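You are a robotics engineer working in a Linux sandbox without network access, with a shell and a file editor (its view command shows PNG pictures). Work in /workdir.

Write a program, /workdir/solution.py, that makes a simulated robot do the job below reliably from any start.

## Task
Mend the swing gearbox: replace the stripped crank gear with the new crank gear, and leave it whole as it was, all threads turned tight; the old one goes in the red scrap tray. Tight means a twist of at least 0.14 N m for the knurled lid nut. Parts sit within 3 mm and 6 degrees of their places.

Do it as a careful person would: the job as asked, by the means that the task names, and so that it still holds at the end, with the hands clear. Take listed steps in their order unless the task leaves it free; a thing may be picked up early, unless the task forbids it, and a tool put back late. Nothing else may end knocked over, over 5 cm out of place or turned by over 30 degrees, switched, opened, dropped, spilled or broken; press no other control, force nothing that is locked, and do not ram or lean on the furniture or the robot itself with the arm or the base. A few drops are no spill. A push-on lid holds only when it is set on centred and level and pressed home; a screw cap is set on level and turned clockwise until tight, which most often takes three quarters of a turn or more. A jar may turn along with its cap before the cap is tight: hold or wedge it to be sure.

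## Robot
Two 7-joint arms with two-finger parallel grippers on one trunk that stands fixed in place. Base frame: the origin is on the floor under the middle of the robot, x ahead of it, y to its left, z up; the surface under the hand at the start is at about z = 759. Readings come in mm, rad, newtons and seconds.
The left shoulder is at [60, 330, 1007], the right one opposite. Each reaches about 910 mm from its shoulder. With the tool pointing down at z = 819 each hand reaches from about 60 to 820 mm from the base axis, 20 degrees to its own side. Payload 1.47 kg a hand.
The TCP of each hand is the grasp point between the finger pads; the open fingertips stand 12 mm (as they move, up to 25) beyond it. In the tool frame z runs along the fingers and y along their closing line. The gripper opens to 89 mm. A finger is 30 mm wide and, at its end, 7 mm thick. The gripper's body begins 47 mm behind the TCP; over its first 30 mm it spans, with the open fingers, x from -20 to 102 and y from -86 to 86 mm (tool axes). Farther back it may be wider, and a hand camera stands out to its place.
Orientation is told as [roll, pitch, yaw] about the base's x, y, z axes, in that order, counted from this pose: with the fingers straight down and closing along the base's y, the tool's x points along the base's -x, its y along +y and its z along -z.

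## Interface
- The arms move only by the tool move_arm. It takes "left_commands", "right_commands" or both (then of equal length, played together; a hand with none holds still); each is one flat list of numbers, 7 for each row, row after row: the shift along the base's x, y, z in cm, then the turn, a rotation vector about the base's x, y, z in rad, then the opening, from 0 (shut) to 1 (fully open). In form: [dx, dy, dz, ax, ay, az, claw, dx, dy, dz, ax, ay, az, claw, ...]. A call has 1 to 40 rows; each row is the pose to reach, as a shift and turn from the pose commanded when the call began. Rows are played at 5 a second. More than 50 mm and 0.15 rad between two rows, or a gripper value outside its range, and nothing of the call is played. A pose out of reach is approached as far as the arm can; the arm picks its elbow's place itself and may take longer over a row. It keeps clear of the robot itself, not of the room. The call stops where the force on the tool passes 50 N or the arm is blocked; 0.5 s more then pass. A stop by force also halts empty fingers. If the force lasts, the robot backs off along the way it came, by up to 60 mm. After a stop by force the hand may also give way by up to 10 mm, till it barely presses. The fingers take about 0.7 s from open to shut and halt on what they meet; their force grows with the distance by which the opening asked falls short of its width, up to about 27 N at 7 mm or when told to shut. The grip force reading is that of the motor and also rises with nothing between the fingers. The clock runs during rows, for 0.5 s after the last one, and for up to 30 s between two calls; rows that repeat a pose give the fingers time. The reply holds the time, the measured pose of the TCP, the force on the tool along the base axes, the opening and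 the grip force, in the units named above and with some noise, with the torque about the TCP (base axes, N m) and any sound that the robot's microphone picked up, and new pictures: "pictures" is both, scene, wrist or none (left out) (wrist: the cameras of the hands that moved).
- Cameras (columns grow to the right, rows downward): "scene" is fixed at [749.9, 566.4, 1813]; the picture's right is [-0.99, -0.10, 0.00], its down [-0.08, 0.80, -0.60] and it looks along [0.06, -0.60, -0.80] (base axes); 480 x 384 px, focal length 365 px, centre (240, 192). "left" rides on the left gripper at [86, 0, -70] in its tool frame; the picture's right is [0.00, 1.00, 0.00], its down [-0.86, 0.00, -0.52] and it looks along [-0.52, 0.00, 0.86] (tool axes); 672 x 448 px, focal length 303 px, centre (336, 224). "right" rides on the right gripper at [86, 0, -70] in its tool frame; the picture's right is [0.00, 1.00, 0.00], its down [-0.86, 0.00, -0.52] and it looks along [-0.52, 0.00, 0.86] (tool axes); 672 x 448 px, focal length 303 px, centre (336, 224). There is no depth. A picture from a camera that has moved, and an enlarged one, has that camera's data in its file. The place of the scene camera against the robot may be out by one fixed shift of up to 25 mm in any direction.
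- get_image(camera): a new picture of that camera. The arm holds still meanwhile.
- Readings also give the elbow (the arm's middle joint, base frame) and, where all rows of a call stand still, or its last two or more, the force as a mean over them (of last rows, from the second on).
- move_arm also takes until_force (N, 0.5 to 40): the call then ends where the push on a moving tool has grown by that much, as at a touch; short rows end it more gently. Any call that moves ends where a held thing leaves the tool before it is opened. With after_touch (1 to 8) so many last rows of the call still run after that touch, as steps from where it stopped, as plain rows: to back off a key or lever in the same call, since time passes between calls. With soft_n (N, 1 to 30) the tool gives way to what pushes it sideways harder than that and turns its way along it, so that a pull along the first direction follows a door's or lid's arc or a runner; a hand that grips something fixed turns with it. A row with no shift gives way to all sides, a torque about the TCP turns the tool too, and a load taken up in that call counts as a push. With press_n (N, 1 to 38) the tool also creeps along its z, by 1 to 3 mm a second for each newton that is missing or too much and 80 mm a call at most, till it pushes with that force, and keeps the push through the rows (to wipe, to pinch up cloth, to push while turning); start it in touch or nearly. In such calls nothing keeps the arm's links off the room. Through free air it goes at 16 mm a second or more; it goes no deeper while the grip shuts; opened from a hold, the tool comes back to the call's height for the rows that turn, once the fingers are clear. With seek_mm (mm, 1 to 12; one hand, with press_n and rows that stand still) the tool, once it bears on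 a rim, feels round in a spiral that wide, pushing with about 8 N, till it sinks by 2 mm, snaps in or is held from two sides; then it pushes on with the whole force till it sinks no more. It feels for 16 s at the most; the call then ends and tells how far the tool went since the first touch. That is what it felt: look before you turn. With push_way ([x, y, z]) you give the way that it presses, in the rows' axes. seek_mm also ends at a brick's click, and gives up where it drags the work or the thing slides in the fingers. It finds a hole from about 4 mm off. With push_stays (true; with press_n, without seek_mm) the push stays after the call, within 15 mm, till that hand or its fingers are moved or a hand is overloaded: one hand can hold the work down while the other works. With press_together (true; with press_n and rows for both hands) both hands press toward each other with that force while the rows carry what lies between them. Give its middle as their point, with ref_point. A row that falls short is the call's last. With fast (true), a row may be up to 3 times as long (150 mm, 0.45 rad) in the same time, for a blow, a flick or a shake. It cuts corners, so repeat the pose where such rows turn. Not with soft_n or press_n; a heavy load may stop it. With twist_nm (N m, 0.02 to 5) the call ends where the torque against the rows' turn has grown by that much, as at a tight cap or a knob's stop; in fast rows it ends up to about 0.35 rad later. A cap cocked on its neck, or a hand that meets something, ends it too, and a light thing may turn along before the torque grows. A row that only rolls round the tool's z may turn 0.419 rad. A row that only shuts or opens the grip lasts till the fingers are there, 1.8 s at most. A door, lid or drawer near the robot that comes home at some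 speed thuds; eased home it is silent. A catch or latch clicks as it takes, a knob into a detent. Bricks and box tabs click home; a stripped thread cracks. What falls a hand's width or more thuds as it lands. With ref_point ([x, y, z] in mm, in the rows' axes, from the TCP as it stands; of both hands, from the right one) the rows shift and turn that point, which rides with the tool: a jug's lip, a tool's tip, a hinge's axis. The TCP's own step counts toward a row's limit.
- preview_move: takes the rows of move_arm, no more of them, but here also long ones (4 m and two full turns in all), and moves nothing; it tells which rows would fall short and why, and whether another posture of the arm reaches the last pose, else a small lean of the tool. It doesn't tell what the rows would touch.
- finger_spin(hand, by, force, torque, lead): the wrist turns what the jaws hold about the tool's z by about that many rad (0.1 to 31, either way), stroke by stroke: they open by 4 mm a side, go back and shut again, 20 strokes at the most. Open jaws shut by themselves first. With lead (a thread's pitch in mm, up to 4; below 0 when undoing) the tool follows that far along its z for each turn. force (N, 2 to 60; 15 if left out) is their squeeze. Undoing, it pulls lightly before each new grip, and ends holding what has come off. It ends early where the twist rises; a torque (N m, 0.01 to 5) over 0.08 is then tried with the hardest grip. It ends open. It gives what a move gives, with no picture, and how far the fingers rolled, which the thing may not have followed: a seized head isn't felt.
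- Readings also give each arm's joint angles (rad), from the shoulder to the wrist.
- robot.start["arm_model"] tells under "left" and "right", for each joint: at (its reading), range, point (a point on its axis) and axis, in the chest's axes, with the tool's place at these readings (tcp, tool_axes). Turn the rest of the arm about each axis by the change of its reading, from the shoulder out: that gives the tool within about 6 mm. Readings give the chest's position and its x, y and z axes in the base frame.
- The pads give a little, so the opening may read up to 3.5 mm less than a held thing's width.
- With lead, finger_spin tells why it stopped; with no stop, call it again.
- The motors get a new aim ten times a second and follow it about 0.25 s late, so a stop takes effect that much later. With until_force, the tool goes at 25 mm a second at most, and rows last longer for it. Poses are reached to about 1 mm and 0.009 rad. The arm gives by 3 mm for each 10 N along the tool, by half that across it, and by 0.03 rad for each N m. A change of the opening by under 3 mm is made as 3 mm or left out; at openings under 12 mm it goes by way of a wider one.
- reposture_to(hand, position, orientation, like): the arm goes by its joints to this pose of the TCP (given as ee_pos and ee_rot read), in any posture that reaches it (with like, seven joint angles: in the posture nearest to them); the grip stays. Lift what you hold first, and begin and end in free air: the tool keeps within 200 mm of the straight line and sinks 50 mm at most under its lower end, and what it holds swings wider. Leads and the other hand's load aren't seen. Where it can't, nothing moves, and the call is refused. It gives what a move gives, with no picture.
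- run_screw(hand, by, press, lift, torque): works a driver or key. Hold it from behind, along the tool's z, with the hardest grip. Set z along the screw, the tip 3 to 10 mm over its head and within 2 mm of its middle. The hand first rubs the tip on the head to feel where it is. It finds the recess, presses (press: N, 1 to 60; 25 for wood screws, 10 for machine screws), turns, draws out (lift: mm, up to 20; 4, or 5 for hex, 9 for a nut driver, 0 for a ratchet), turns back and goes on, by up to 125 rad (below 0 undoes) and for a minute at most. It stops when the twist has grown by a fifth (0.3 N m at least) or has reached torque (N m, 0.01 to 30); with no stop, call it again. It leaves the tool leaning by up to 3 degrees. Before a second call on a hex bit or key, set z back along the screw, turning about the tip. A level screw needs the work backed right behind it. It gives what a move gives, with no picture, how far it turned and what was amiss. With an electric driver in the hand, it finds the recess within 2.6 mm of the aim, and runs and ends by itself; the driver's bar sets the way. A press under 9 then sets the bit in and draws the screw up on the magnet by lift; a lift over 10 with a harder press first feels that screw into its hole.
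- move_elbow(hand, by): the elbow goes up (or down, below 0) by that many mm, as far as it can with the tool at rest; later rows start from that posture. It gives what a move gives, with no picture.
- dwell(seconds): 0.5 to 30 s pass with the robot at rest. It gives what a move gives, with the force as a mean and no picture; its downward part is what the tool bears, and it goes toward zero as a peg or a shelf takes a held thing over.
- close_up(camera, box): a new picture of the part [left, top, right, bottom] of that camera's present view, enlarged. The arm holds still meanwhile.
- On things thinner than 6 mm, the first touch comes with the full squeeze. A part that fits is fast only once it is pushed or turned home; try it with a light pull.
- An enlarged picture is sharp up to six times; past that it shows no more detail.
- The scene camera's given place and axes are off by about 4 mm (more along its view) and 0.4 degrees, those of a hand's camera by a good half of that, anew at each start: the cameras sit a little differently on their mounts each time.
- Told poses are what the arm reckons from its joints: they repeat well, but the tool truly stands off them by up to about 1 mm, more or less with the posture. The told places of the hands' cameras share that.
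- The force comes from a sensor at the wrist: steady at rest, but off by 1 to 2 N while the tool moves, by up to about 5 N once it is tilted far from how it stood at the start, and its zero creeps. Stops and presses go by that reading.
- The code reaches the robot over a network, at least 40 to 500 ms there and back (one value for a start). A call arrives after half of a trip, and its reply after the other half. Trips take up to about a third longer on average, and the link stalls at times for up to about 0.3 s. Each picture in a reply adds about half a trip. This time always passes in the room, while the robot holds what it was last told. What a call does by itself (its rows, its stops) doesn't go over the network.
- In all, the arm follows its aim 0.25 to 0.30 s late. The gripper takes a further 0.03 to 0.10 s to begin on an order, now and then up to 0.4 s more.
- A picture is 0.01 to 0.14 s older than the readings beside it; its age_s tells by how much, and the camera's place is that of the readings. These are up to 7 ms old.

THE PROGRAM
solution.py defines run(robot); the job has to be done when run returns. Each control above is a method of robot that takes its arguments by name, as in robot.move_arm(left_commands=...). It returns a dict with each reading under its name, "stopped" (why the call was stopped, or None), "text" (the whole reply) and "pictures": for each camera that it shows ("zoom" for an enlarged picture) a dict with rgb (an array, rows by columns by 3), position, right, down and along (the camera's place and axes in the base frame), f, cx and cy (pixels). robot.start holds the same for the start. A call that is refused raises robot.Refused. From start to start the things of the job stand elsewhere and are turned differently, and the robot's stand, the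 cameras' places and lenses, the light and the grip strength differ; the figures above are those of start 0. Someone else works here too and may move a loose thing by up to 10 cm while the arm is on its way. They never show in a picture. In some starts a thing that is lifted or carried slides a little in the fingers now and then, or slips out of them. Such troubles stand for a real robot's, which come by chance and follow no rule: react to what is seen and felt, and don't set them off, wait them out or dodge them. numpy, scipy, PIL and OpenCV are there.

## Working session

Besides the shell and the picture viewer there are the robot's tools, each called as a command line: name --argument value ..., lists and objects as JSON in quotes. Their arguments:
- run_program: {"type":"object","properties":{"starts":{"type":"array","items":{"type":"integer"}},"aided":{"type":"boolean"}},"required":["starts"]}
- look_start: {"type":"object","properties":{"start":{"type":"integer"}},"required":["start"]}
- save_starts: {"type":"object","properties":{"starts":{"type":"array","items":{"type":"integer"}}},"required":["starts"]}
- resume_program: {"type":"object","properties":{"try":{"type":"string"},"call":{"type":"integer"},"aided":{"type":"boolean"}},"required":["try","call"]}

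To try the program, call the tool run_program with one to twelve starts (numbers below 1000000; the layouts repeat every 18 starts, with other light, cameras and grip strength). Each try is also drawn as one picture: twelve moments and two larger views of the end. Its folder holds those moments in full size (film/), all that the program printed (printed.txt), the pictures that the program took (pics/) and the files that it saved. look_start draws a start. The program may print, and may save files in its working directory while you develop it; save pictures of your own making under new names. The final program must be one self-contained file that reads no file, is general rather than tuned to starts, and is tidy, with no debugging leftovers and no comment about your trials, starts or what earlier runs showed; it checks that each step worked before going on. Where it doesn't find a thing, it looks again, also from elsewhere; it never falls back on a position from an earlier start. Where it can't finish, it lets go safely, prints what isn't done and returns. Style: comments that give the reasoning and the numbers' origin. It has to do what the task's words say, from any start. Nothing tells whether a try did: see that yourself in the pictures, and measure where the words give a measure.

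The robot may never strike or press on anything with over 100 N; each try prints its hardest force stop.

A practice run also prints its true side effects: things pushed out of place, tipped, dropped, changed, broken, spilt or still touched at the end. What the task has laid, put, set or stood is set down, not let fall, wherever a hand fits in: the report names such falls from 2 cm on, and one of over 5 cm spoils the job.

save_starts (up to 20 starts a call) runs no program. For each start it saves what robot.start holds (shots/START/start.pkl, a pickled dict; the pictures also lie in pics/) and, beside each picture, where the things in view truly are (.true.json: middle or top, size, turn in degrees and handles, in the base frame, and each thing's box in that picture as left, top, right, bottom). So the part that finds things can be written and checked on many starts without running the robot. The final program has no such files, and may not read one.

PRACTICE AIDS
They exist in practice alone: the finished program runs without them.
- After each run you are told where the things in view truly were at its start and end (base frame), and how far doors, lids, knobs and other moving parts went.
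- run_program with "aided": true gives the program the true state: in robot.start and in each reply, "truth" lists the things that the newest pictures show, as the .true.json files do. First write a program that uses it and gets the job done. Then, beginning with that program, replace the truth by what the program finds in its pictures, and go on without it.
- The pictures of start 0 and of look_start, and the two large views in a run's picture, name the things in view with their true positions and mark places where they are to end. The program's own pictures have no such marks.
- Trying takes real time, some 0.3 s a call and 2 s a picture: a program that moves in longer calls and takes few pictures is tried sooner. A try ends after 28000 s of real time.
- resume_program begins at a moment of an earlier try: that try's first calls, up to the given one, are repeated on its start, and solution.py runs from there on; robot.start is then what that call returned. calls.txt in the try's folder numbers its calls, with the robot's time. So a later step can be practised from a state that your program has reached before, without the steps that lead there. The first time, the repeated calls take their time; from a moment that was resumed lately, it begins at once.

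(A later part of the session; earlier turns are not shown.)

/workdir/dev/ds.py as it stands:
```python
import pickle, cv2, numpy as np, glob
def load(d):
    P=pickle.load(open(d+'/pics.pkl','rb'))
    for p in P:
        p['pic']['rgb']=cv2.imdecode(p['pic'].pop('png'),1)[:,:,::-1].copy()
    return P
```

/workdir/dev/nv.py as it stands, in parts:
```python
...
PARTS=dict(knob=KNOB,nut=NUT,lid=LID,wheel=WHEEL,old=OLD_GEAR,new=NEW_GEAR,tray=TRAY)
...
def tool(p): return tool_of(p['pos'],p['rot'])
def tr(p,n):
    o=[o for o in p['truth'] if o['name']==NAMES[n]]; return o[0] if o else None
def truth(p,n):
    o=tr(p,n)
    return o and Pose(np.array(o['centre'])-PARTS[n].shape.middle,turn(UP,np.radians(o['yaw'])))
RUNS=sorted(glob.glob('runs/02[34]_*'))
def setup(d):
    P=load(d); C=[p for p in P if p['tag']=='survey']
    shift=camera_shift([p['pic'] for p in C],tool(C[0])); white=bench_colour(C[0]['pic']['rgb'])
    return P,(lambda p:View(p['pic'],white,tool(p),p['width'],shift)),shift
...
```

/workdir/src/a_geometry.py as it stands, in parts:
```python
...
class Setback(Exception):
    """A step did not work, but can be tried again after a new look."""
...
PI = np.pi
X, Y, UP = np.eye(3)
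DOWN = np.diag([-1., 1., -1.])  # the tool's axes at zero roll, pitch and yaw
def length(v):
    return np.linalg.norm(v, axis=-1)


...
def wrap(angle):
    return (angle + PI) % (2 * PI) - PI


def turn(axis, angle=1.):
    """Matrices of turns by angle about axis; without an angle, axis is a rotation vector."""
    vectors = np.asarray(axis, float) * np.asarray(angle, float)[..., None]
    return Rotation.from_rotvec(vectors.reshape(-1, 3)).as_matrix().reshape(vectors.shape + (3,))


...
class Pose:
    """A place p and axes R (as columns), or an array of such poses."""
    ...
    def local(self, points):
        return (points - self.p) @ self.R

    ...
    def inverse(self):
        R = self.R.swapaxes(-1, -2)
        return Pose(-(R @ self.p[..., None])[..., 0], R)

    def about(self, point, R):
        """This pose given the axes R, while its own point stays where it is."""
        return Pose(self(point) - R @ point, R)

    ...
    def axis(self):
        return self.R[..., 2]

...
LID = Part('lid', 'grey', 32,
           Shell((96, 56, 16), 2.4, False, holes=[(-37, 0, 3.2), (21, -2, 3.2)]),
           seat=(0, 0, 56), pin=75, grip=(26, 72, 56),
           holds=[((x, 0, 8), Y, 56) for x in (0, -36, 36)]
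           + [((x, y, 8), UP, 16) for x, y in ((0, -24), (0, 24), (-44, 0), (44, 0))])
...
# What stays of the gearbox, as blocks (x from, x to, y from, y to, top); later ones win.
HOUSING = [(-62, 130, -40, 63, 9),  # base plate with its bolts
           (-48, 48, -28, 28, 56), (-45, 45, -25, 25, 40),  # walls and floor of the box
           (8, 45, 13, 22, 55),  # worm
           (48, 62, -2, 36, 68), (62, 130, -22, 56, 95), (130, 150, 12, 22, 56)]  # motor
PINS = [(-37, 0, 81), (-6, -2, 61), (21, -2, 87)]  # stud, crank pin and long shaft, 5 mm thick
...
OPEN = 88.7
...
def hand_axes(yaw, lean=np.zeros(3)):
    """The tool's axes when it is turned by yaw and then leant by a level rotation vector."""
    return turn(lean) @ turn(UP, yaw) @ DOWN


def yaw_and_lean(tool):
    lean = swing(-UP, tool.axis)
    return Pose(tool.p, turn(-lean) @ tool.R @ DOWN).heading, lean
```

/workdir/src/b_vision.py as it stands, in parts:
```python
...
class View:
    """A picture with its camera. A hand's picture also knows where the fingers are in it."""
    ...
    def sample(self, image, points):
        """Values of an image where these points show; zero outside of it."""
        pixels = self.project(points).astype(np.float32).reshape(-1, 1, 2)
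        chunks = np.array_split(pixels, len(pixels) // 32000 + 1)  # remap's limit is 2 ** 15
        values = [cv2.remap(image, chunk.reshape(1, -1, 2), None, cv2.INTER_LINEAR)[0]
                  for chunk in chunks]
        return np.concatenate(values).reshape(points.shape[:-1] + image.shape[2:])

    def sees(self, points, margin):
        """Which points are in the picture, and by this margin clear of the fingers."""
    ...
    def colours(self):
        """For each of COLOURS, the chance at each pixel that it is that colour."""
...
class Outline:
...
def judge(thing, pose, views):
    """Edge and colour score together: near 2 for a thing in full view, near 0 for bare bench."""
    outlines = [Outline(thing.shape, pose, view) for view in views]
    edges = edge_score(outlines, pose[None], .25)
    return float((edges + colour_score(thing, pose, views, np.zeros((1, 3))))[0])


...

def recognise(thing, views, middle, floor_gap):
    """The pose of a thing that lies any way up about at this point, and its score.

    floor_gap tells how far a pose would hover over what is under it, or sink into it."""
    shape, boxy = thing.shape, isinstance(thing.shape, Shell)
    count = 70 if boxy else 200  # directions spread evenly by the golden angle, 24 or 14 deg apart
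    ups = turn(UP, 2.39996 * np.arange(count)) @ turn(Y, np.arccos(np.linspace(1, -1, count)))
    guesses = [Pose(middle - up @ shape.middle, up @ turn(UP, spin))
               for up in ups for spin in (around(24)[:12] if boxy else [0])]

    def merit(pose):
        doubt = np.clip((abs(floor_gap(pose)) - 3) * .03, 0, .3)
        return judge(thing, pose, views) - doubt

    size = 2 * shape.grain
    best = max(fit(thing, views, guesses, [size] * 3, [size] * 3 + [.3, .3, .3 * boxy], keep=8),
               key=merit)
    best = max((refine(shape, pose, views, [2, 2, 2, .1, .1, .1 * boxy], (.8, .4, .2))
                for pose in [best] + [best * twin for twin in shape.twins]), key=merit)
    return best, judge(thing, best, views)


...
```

```bash
cd /workdir; grep -h TOUCH runs/02[34]_*/log.txt | awk '{printf "%.1f ", $2}'; echo; cat > /tmp/t3.py <<'EOF'
exec(open('dev/nv.py').read())
E0=[];E1=[]
for d in RUNS:
    P,vw,shift=setup(d); C=[vw(p) for p in P if p['tag']=='calib']
    g=truth(P[0],'lid')+(-56*UP); A=[];B=[]
    for k,part in enumerate((KNOB,NUT)):
        for v in C:
            x=fit(part,[v],[Pose(g(part.seat)+[3,-2,0])],[10,10,0],[3,3,0,0,0,0])[0]
            A.append(np.hstack([np.eye(2)*(k==0),np.eye(2)*(k==1),-v.tool.R[:2,:2]])); B.append(x.p[:2])
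    A=np.vstack(A);B=np.concatenate(B); s=np.linalg.lstsq(A,B,rcond=None)[0]
    e0=[];e1=[]
    for p in P:
        if p['tag'].startswith(('look_','near_')):
            n=p['tag'][5:]; T=truth(p,n)
            if T is None or tr(p,n)['tilt']>2 or length((T.p-p['pos'])[:2])>8: continue
            v=vw(p); x=fit(PARTS[n],[v],[T+[3,-2,0]],[8,8,0],[2,2,0,0,0,.05*(n=='lid')])[0]
            e=(x.p-T.p)@v.tool.R; e0.append([*e[:2],judge(PARTS[n],x,[v]),p['tag'][0]=='l',list(PARTS).index(n)]); e1.append(e[:2]+s[4:])
    e0=np.array(e0);e1=np.array(e1); E0.append(e0);E1.append(e1); L=e0[:,3]>0
    print(d[5:],s[:2]-g(KNOB.seat)[:2],s[2:4]-g(NUT.seat)[:2],'e',s[4:],'res',np.abs(A@s-B).max().round(2),'| look',e0[L,:2].mean(0),e1[L].mean(0),'near',e0[~L,:2].mean(0),e1[~L].mean(0),np.abs(e0[:,:2]).max().round(1),e0[:,2].min().round(2))
E0=np.vstack(E0);E1=np.vstack(E1)
for k,n in enumerate(PARTS):
    for l in (1,0):
        m=(E0[:,4]==k)&(E0[:,3]==l)
        if m.any(): print(n,l,E0[m,:2].mean(0),E0[m,:2].std(0),E1[m].mean(0),E1[m].std(0),np.percentile(E0[m,2],[0,10,50]))
EOF
python3 /tmp/t3.py
```

```text
24.4 23.9 24.3 23.7 24.2 24.2 24.7 24.5 24.1 23.9 24.6 24.2 24.3 24.4 24.7 24.3 24.6 24.3 
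023_start0 [-1.37 -0.79] [-1.13 -0.17] e [ 0.71 -1.23] res 0.28 | look [-0.56  0.38] [ 0.15 -0.85] near [-0.53  0.31] [ 0.18 -0.92] 1.2 1.31
023_start1 [ 0.05 -0.24] [0.13 0.14] e [0.06 0.29] res 0.18 | look [0.13 0.22] [0.18 0.51] near [0.18 0.17] [0.24 0.47] 1.0 1.24
023_start3 [-0.71  0.33] [-0.57  1.05] e [ 1.26 -0.56] res 0.27 | look [-0.51  0.06] [ 0.74 -0.5 ] near [-0.55  0.02] [ 0.7  -0.53] 2.1 1.28
023_start4 [0.23 0.01] [0.05 0.2 ] e [-0.78  0.79] res 0.22 | look [ 0.24 -0.56] [-0.53  0.24] near [ 0.28 -0.46] [-0.49  0.33] 1.7 1.28
023_start6 [-1.47 -1.26] [-1.03 -0.53] e [-0.13 -1.11] res 0.17 | look [ 0.06 -0.01] [-0.07 -1.11] near [ 0.02 -0.06] [-0.11 -1.17] 1.8 1.23
023_start7 [-1.11 -0.66] [-0.99 -0.12] e [-0.34 -0.07] res 0.24 | look [ 0.04 -0.75] [-0.29 -0.82] near [ 0.15 -0.76] [-0.18 -0.83] 1.5 1.34
024_start10 [0.6  0.32] [0.19 0.76] e [ 0.07 -0.1 ] res 0.26 | look [0.61 0.21] [0.68 0.11] near [0.53 0.22] [0.6  0.12] 1.2 1.27
024_start11 [-0.09 -0.03] [-0.18  0.65] e [0.79 0.09] res 0.34 | look [-0.21 -0.18] [ 0.58 -0.1 ] near [-0.33 -0.11] [ 0.46 -0.02] 1.0 1.29
024_start12 [ 0.47 -0.36] [-0.03  0.22] e [0.14 0.72] res 0.21 | look [ 0.39 -0.49] [0.53 0.24] near [ 0.14 -0.47] [0.28 0.25] 1.1 1.3
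024_start13 [0.74 0.41] [0.52 0.61] e [-0.12 -0.58] res 0.29 | look [0.4  0.69] [0.28 0.11] near [0.5  0.59] [0.38 0.01] 1.4 1.28
024_start14 [-0.8   0.03] [-0.87  0.7 ] e [ 1.12 -0.89] res 0.41 | look [-0.44  0.76] [ 0.69 -0.13] near [-0.4   0.74] [ 0.72 -0.15] 2.1 1.2
024_start15 [-0.12 -0.97] [-0.37 -0.16] e [ 0.84 -0.16] res 0.16 | look [-0.94  0.14] [-0.1  -0.01] near [-1.08  0.  ] [-0.24 -0.15] 1.7 1.26
024_start16 [ 0.29 -0.67] [ 0.03 -0.01] e [-0.48 -0.11] res 0.35 | look [0.62 0.15] [0.14 0.04] near [0.51 0.16] [0.03 0.04] 1.2 1.31
024_start17 [-0.01 -0.97] [-0.24 -0.04] e [ 0.51 -0.12] res 0.31 | look [-0.77  0.02] [-0.26 -0.11] near [-0.8   0.01] [-0.29 -0.11] 1.4 1.3
024_start20 [ 0.24 -1.49] [ 0.23 -0.63] e [ 0.47 -0.3 ] res 0.3 | look [-1.64  0.45] [-1.17  0.15] near [-1.34  0.59] [-0.87  0.29] 1.8 1.37
024_start23 [-0.59  0.27] [-0.98  0.63] e [ 1.7  -0.28] res 0.17 | look [-0.72  0.21] [ 0.98 -0.06] near [-0.9  0.2] [ 0.8  -0.08] 1.5 1.65
024_start8 [-1.  -0.5] [-0.87  0.16] e [ 0.7  -0.69] res 0.46 | look [-0.41  0.14] [ 0.29 -0.54] near [-0.57  0.03] [ 0.13 -0.65] 1.2 1.23
024_start9 [ 0.06 -0.5 ] [-0.23  0.03] e [-0.08  0.1 ] res 0.24 | look [ 0.16 -0.08] [0.08 0.03] near [ 0.   -0.18] [-0.08 -0.08] 0.9 1.05
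knob 1 [-0.41  0.15] [0.78 0.53] [-0.12 -0.07] [0.56 0.62] [1.53 1.73 1.79]
knob 0 [-0.35  0.14] [0.73 0.58] [-0.05 -0.1 ] [0.52 0.65] [1.29 1.65 1.76]
nut 1 [-0.17  0.11] [0.6  0.61] [ 0.15 -0.13] [0.57 0.56] [1.37 1.43 1.64]
nut 0 [-0.2   0.12] [0.59 0.62] [ 0.14 -0.13] [0.53 0.59] [1.38 1.43 1.62]
lid 1 [0.2  0.02] [0.62 0.6 ] [ 0.48 -0.19] [0.59 0.57] [1.39 1.56 1.69]
lid 0 [0.12 0.01] [0.63 0.5 ] [ 0.42 -0.21] [0.56 0.59] [1.33 1.39 1.62]
wheel 1 [ 0.01 -0.1 ] [0.64 0.61] [ 0.29 -0.31] [0.56 0.69] [1.26 1.33 1.41]
wheel 0 [-0.15 -0.16] [0.68 0.6 ] [ 0.14 -0.35] [0.63 0.7 ] [1.2  1.24 1.33]
old 1 [-0.12  0.11] [0.44 0.51] [ 0.15 -0.11] [0.49 0.55] [1.41 1.46 1.5 ]
old 0 [-0.13  0.05] [0.48 0.44] [ 0.14 -0.17] [0.4  0.54] [1.46 1.52 1.55]
new 1 [-0.13 -0.11] [0.6  0.69] [ 0.12 -0.36] [0.74 0.74] [1.19 1.33 1.41]
new 0 [-0.27 -0.11] [0.58 0.63] [ 0.01 -0.37] [0.6  0.66] [1.05 1.32 1.48]
```

```bash
cd /workdir/src; python3 - <<'EOF'
s=open('a_geometry.py').read()
s=s.replace("""HOUSING = [(-62, 130, -40, 63, 9),  # base plate with its bolts
""","""HOUSING = [(-62, 130, -40, 63, 8),  # base plate
           *((x, x + 9, y, y + 9, 12) for x in (-58, 117) for y in (-36, 50)),  # its bolts
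""")
open('a_geometry.py','w').write(s)
s=open('b_vision.py').read()
s=s.replace('''def recognise(thing, views, middle, floor_gap):
    """The pose of a thing that lies any way up about at this point, and its score.

    floor_gap tells how far a pose would hover over what is under it, or sink into it."""''','''def recognise(thing, views, middle, doubt):
    """The pose of a thing that lies any way up about at this point, and its score.

    doubt tells what to take off the score of a pose in which the thing could hardly lie."""''')
s=s.replace('''        doubt = np.clip((abs(floor_gap(pose)) - 3) * .03, 0, .3)
        return judge(thing, pose, views) - doubt
''','''        return judge(thing, pose, views) - doubt(pose)
''')
s=s.replace("    return best, judge(thing, best, views)\n","    return best, merit(best)\n")
open('b_vision.py','w').write(s)
EOF
cat > c_bench.py <<'EOF'
# ---------------------------------------------------------------------------------------------
# What stands where
# ---------------------------------------------------------------------------------------------

class Bench:
    """The bench as heights on a grid in the gearbox frame, with the poses of the loose things."""

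    CELL, HALF = 2, 450

    def __init__(self, frame, views):
        self.frame, self.level, self.where = frame, frame.p[2], {}
        across = np.arange(-self.HALF, self.HALF + 1, self.CELL)
        x, y = np.meshgrid(across, across, indexing='ij')
        self.cells = frame(np.dstack([x, y, 0 * x]).reshape(-1, 3)).reshape(x.shape + (3,))
        self.housing = np.zeros(x.shape, np.float32)
        for x0, x1, y0, y1, top in HOUSING:
            self.housing[(x >= x0) & (x <= x1) & (y >= y0) & (y <= y1)] = top
        for x0, y0, top in PINS:
            self.housing[np.hypot(x - x0, y - y0) <= 2.6] = top
        self.known = self.within(self.housing > 0, 25)  # 25 mm for its shadow
        self.learn(views)

    def distance(self, mask):
        """For each cell, how far the nearest cell of the mask is."""
        return self.CELL * cv2.distanceTransform(np.uint8(~mask), cv2.DIST_L2, 5)

    def within(self, mask, radius):
        return self.distance(mask) <= radius

    def learn(self, views):
        """Notes where these views show bare bench top, and what that leaves unexplained."""
        for view in views:
            chance = cv2.GaussianBlur(view.sample(view.colours['bench'], self.cells), (0, 0), 2)
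            self.known |= (chance > .4) & view.sees(self.cells, 3)
        # Stains and specks under 24 mm are no obstacles, and pale patches elsewhere are no bench.
        patches = ndimage.label(~self.within(~self.within(self.known, 12), 12))[0]
        self.top = patches == patches[self.index(self.frame.p)]
        # Between the robot and the bench is only air. Anything else that isn't known counts as
        # an obstacle, and where it is over 110 mm across, as a tall one (or the bench's end).
        bearing = np.int32(np.degrees(np.arctan2(self.cells[..., 1], self.cells[..., 0])))
        ranges, front = length(self.cells[..., :2]), np.full(361, np.inf)
        np.minimum.at(front, bearing[self.top], ranges[self.top])
        self.clutter = ~self.top & (ranges > ndimage.maximum_filter1d(front, 5, mode='wrap')[bearing] + 30)
        self.tall = self.within(self.distance(~self.clutter) > 55, 60)

    def index(self, points):
        cells = np.rint((self.frame.local(points)[..., :2] + self.HALF) / self.CELL).astype(int)
        cells = np.clip(cells, 0, len(self.housing) - 1)
        return cells[..., 0], cells[..., 1]

    def footprint(self, thing, pose):
        points, heights = pose(thing.shape.points), np.zeros_like(self.housing)
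        np.maximum.at(heights, self.index(points), points[:, 2] - self.level)
        return ndimage.grey_closing(heights, 3)

    def note(self, thing, pose):
        """Notes where a thing was seen, which also accounts for the bench that it hides."""
        self.where[thing] = pose
        if np.abs(pose(thing.shape.middle)[2] - self.level) < 20:
            self.known |= self.within(self.footprint(thing, pose) > 0, 8)
            self.learn([])

    def solids(self, without=None):
        return np.max([self.housing] + [self.footprint(thing, pose)
                                        for thing, pose in self.where.items() if thing is not without], 0)

    def obstacles(self, without=None, margin=4, tall=500):
        """Heights to keep above, widened by margin. Small unknown things count as 30 mm high."""
        heights = np.maximum(self.solids(without), np.where(self.tall, tall, 30 * self.clutter))
        size = 2 * (margin // self.CELL) + 1
        return cv2.dilate(np.float32(heights), cv2.getStructuringElement(cv2.MORPH_ELLIPSE, (size, size)))

    def gap(self, heights, points):
        """By how much the lowest of these points clears the heights."""
        return (points[..., 2] - self.level - heights[self.index(points)]).min(-1)

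    def supports(self, part):
        """The broad surfaces on which a part could lie; a pose off by 2 mm still meets them."""
        return ndimage.grey_erosion(self.solids(part), 3)

    def doubt(self, part):
        """A function that rates how unlikely it is for the part to lie in a pose."""
        supports = self.supports(part)

        def rate(pose):
            if part is LID and length(self.frame.local(pose(part.shape.middle)) - 48 * UP) < 9:
                return 2.  # that is the open box itself, which has the lid's size and colour
            return np.clip(.03 * (abs(self.gap(supports, pose(part.shape.points))) - 3), 0, .3)
        return rate

    def rest(self, part, pose):
        """A seen pose made tidy: level if it nearly is, and lying on what is under it."""
        shape = part.shape
        level = pose.tilt < 2.5 / shape.radius
        if isinstance(shape, Shell):
            axes = turn(UP, pose.heading) if level else pose.R
        else:  # a round part's y is taken level, as the best line to close the fingers along
            axes = self.frame.R if level else \
                turn(UP, np.arctan2(pose.axis[1], pose.axis[0])) @ turn(Y, pose.tilt)
        pose = pose.about(shape.middle, axes)
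        gap = self.gap(self.supports(part), pose(shape.points))
        return pose + UP * (-gap if abs(gap) < 4.5 else 0)

    def room(self, floor, without):
        """For each cell of the bench top (floor 0) or the tray's floor, the free room round it."""
        return self.distance(~self.top | (np.abs(self.solids(without) - floor) > 2))


EOF
cat > d_arm.py <<'EOF'
# ---------------------------------------------------------------------------------------------
# An arm with its camera
# ---------------------------------------------------------------------------------------------

STRETCH = 640  # from the shoulder to the wrist's hinge; the arm is straight at 649
TWIST = 2.65  # the last joint ends at 3.1 either way; the elbow's swing adds up to 0.4
LEAN = 1.15  # leant further, the gripper's body would meet the bench before the fingertips
GENTLE = 3  # the least touch that stands out from the 1 to 2 N misread in motion


class Arm:
    def __init__(self, robot, side):
        self.robot, self.side, self.sign = robot, side, 1 if side == 'left' else -1
        self.shoulder = np.array(robot.start['chest position']) + [60, 330 * self.sign, 0]
        self.held = self.load = None  # the part in the fingers, and its pose in the tool frame
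        self.white = self.shift = None  # the camera's calibration
        self.read(robot.start)
        self.claw = self.opening / OPEN
        picture = robot.start['pictures'][side]
        axes = np.array([picture['right'], picture['down'], picture['along']]).T
        self.mount = self.tool.inverse() * Pose(picture['position'], axes)
        self.lens = picture['f'], np.array([picture['cx'], picture['cy']])

    def read(self, reply):
        """Takes in a reply's readings, and notices if the held part is gone."""
        turned = Rotation.from_euler('xyz', reply[self.side + '_ee_rot']).as_matrix()
        self.tool = Pose(reply[self.side + '_ee_pos'], turned @ DOWN)
        self.opening = reply[self.side + '_width']
        self.roll = self.sign * reply[self.side + '_joint angles'][6]
        self.stopped = reply.get('stopped') or ''
        if self.held and ('left the tool' in self.stopped or self.opening < 6):
            self.held = None
            raise Setback('it slipped out of the fingers')

    # Reach

    def bearing(self, point):
        return np.arctan2(point[..., 1] - self.shoulder[1], point[..., 0] - self.shoulder[0])

    def twist(self, tool):
        """About where the last joint stands: zero with the camera pointing away from the arm."""
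        return wrap(yaw_and_lean(tool)[0] - self.bearing(tool.p) - PI)

    def stretch(self, tool):
        """The wrist's hinge lies 247 mm behind the TCP and 76 mm off the tool's axis (arm model)."""
        way = tool.p - 247 * tool.axis - self.shoulder
        return np.hypot((way * tool.axis).sum(-1), length(np.cross(way, tool.axis)) - 76)

    def reaches(self, tool):
        """Whether the hand gets to these poses, and to 60 mm over them."""
        stretch = np.maximum(self.stretch(tool), self.stretch(tool + 60 * UP))
        return (stretch < STRETCH) & (np.abs(self.twist(tool)) < TWIST) & (tool.tilt > PI - LEAN)

    # Motion

    def route(self, goals, step=45, angle=.14):
        """Poses through these goals in steps that fit a row, with a halt at each goal."""
        start, poses = self.tool, []
        twist = self.roll + wrap(self.twist(start) - self.roll)
        for goal in goals:
            (yaw, lean), (last_yaw, last_lean) = yaw_and_lean(start), yaw_and_lean(goal)
            sweep = wrap(last_yaw - yaw)
            twist += sweep - wrap(self.bearing(goal.p) - self.bearing(start.p))
            if abs(twist) > PI and abs(sweep) > .3:  # the short way would pass the joint's end
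                sweep, twist = sweep - 2 * PI * np.sign(twist), wrap(twist)
            count = 1 + int(max(length(goal.p - start.p) / step,
                                (abs(sweep) + length(last_lean - lean)) / angle))
            poses += [Pose(start.p + share * (goal.p - start.p),
                           hand_axes(yaw + share * sweep, lean + share * (last_lean - lean)))
                      for share in np.arange(1, count + 1) / count] + [goal]
            start = goal
        return poses

    def commands(self, poses, origin):
        rows = [[*(pose.p - origin.p) / 10, *Rotation.from_matrix(pose.R @ origin.R.T).as_rotvec(),
                 self.claw] for pose in poses]
        return {self.side + '_commands': np.ravel(rows).tolist()}

    def play(self, poses, **options):
        """Rows are reckoned from the measured pose, so that errors don't add up."""
        origin = self.tool
        for first in range(0, len(poses), 20):  # 20 rows turn by less than half a turn
            rows = poses[first:first + 20]
            self.read(self.robot.move_arm(**self.commands(rows, origin), **options))
            if self.stopped:
                return
            origin = rows[-1] if length(rows[-1].p - self.tool.p) < 25 and self.on_course else self.tool

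    def move(self, *goals, opening=None):
        """Through free air."""
        if opening is not None:
            self.claw = min(opening / OPEN, 1)
        self.play(self.route(goals))
        if self.stopped:
            raise Setback('the arm was stopped: ' + self.stopped)

    def misses(self, goal):
        """How far the tool is from a goal: distance and angle."""
        angle = Rotation.from_matrix(goal.R @ self.tool.R.T).magnitude()
        return length(goal.p - self.tool.p), angle

    def align(self, goal):
        """Gets there exactly: a move leaves about 1 mm, which one or two more take away."""
        for _ in range(3):
            distance, angle = self.misses(goal)
            if distance < .5 and angle < .008:
                return
            self.move(goal)
        distance, angle = self.misses(goal)
        if distance > 3 or angle > .05:
            raise Setback('the hand does not get there')

    def feel(self, goal, force=GENTLE):
        """Goes slowly toward a goal until it touches. Tells how far short it stopped."""
        self.play(self.route([goal], step=3), until_force=force)
        return self.misses(goal)[0]

    def press(self, force, **options):
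        self.play([self.tool] * 3, press_n=force, **options)

    def set_jaws(self, opening):
        self.claw = min(opening / OPEN, 1)
        self.play([self.tool] * 3)

    def spin(self, **options):
        """Turns the nut stroke by stroke until that stops; one call may not have enough strokes."""
        for _ in range(4):
            self.read(self.robot.finger_spin(hand=self.side, **options))
            self.claw = self.opening / OPEN
            if self.stopped:
                break
        return self.stopped

    def can_follow(self, goals):
        poses = self.route(goals, step=150, angle=.5)[:40]
        return 'fall short' not in self.robot.preview_move(**self.commands(poses, self.tool))['text']

    # Camera

    def snapshot(self):
        return self.robot.get_image(camera=self.side)['pictures'][self.side], self.tool, self.opening

    def view(self, picture, tool, opening):
        return View(picture, self.white, tool, opening, self.shift)

    def close_up(self, point, zoom):
        focal, centre = self.lens
        seen = (self.tool * self.mount).local(point)
        half = centre / zoom
        corner = np.clip(centre + focal * seen[:2] / seen[2], half, 2 * centre - half) - half
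        box = np.concatenate([corner, corner + 2 * half]).astype(int).tolist()
        picture = self.robot.close_up(camera=self.side, box=box)['pictures']['zoom']
        return self.view(picture, self.tool, self.opening)


EOF
cd ..; cat > solution.py <<'EOF'
import numpy as np
def log(*a):
    with open('log.txt','a') as f: print(*a,file=f)
def ex(r): return [x[:200] for x in r['text'].split('\n') if not x.startswith(('left_','right_','chest','clock','left joints','right joints'))]
def run(robot):
    from scipy.spatial.transform import Rotation as Rot
    log(list(robot.start)); log(robot.start['arm_model'])
    def mv(rows,tag):
        r=robot.move_arm(left_commands=[float(x) for x in np.ravel(rows)]); log(tag,r['left_ee_pos'],r['left_ee_rot'],r['left_joint angles'],r['stopped'],ex(r)); return r
    try:
        mv([[0,0,0,*Rot.from_euler('z',a).as_rotvec(),1] for a in np.arange(1,31)*.14],'wrap')
    except robot.Refused as e: log('refused',e)
    mv([[4.5*i,0,-1*i,0,0,0,1] for i in range(1,11)],'far')
    mv([[0,0,0,0,0,0,1]]*3,'hold')
    mv([[-4*i,0,0,0,0,0,1] for i in range(1,4)],'back 120')
    mv([[0,0,0,0,0,0,1]]*3,'hold')
    mv([[4.5*i,0,0,0,0,0,1] for i in list(range(1,7))+[5,4,3,2,1,0,0]],'out and back')
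    for d in (.05,.1,.05,-.05,-.1,.2): mv([[d,d,0,0,0,0,1]]*2,'small %s'%d)
EOF
```

```text
(no output)
```

run_program --starts '[0]' --aided true

```text
start 0: the program ran to its end; ended at 22 s after 12 calls; force stops 0; side effects: none; picture: runs/028_start0/film.png
truly, at the start (base frame, mm): new crank gear middle [647.0, 138.0, 772.0], turned 40.0 degrees; gearbox lid middle [610.0, -42.0, 823.0], turned -90.0 degrees; knurled lid nut middle [610.0, -5.0, 841.0], turned -90.0 degrees; swing knob middle [608.0, -63.0, 847.0], turned -90.0 degrees; swing scrap top [505.0, 47.0, 763.0], turned -92.0 degrees; red scrap tray middle [505.0, 47.0, 771.0], turned -92.0 degrees
truly, at the end (base frame, mm): new crank gear middle [647.0, 138.0, 772.0], turned 40.0 degrees; gearbox lid middle [610.0, -42.0, 823.0], turned -90.0 degrees; knurled lid nut middle [610.0, -5.0, 841.0], turned -90.0 degrees; swing knob middle [608.0, -63.0, 847.0], turned -90.0 degrees; swing scrap top [505.0, 47.0, 763.0], turned -92.0 degrees; red scrap tray middle [505.0, 47.0, 771.0], turned -92.0 degrees; new ball bearing middle [970.0, 150.0, 762.0], turned -90.0 degrees; bare end shield middle [980.0, 60.0, 771.0], turned -70.0 degrees; new ball bearing middle [990.0, 185.0, 762.0], turned -90.0 degrees
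```

```bash
cd /workdir; cat runs/028_start0/log.txt | cut -c1-1500
```

```text
['stopped', 'text', 'clock', 'left_ee_pos', 'left_ee_rot', 'left_ft_force', 'left_moment', 'left_width', 'left_finger_force', 'left_joint angles', 'left_elbow', 'right_ee_pos', 'right_ee_rot', 'right_ft_force', 'right_moment', 'right_width', 'right_finger_force', 'right_joint angles', 'right_elbow', 'chest position', 'chest axes', 'truth', 'pictures', 'arm_model']
{'left': {'at': [0.93166, -0.3632, -0.27646, 1.89647, -0.09756, 1.59523, -2.47208], 'range': [[-3.05433, 3.05433], [-2.02458, 2.05949], [-3.05433, 3.05433], [-0.05236, 3.15905], [-3.05433, 3.05433], [-1.65806, 3.10669], [-3.05433, 3.05433]], 'point': [[60.0, 330.0, 0.0], [60.0, 330.0, 0.0], [-2.1, 413.6, 273.9], [37.6, 384.2, 291.8], [309.1, 178.6, 377.4], [309.1, 178.6, 377.4], [368.7, 131.5, 280.4]], 'axis': [[0.0, 0.0, -1.0], [0.8026, 0.5965, 0.0], [0.2119, -0.2852, -0.9348], [0.62, 0.7786, -0.097], [-0.7835, 0.6208, -0.0247], [0.621, 0.7838, 0.0004], [-0.0004, -0.0002, 1.0]], 'slides': [False, False, False, False, False, False, False], 'tcp': [368.8, 131.5, 130.6], 'tool_axes': [[-1.0, 0.0005, -0.0004], [0.0005, 1.0, 0.0002], [0.0004, 0.0002, -1.0]]}, 'right': {'at': [1.38003, -0.57823, -0.78138, 2.06158, -0.39689, 1.51826, -2.43229], 'range': [[-3.05433, 3.05433], [-2.02458, 2.05949], [-3.05433, 3.05433], [-0.05236, 3.15905], [-3.05433, 3.05433], [-1.65806, 3.10669], [-3.05433, 3.05433]], 'point': [[60.0, -330.0, 0.0], [60.0, -330.0, 0.0], [29.7, -487.2, 245.4], [71.9, -463.6, 265.7], [353.8, -261.2, 319.2], [353.8, -261.2, 319.2], [411.6, -211.8, 222.2]], 'axis': [[0.0, 0.0, 1.0], [-0.9819, 0.1895, 0.0], [-0.1036, -0.5366, 0.8375], [-0.5853, 0.7136, 0.3848], [0.7581, 0.6501, -0.0525], [-0.651, 0.7591, -0.0014], [0.001, -0.001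, -1.0]], 'slides': [False, False, False, False, False, False, False], 'tcp': [411.7, -211.9, 72.4], 'tool_axes': [[-1.0, 0.0003, -0.001], [0.0003,
wrap [368.9, 131.6, 1137.8] [0.003, -0.003, -2.084] [0.269, -0.361, 0.23, 1.901, 0.084, 1.59, 1.545] None []
far [676.4, 131.9, 1068.7] [0.005, -0.003, -2.086] [0.284, 0.946, 0.147, 0.314, -0.12, 1.88, 1.388] None ['left hand out of reach, approached as far as the arm can: row 7 (row 7: the arm is stretched; short by 8.0 mm and 0.0 rad)']
hold [675.4, 131.8, 1068.3] [0.002, -0.003, -2.088] [0.286, 0.948, 0.147, 0.312, -0.12, 1.883, 1.389] None []
back 120 [555.1, 131.6, 1068.4] [0.005, -0.003, -2.086] [0.255, 0.19, 0.143, 1.518, -0.024, 1.429, 1.454] None []
hold [555.3, 131.6, 1068.4] [0.004, -0.003, -2.088] [0.255, 0.192, 0.143, 1.517, -0.024, 1.433, 1.452] None []
out and back [676.9, 131.7, 1066.9] [0.002, -0.004, -2.087] [0.288, 0.899, 0.091, 0.407, -0.07, 1.838, 1.382] None ['left hand out of reach, approached as far as the arm can: row 3 (row 3: the arm is stretched; short by 13.0 mm and 0.0 rad)']
small 0.05 [677.8, 132.5, 1066.9] [0.004, -0.004, -2.087] [0.288, 0.899, 0.091, 0.407, -0.07, 1.834, 1.381] None []
small 0.1 [677.6, 133.4, 1067.2] [0.004, -0.004, -2.087] [0.29, 0.925, 0.089, 0.356, -0.072, 1.859, 1.377] None []
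small 0.05 [677.8, 135.6, 1066.7] [0.002, -0.004, -2.086] [0.284, 0.864, 0.073, 0.469, -0.054, 1.808, 1.374] None []
small -0.05 [677.9, 134.1, 1066.4] [0.002, -0.004, -2.087] [0.291, 0.923, 0.065, 0.363, -0.051, 1.855, 1.372] None []
small -0.1 [677.0, 132.7, 1067.7] [0.004, -0.004, -2.087] [0.295, 0.913, 0.065, 0.375, -0.049, 1.85, 1.375] None []
small 0.2 [678.2, 135.1, 1066.4] [0.002, -0.004, -2.087] [0.291, 0.916, 0.065, 0.372, -0.049, 1.852, 1.372] None []
```

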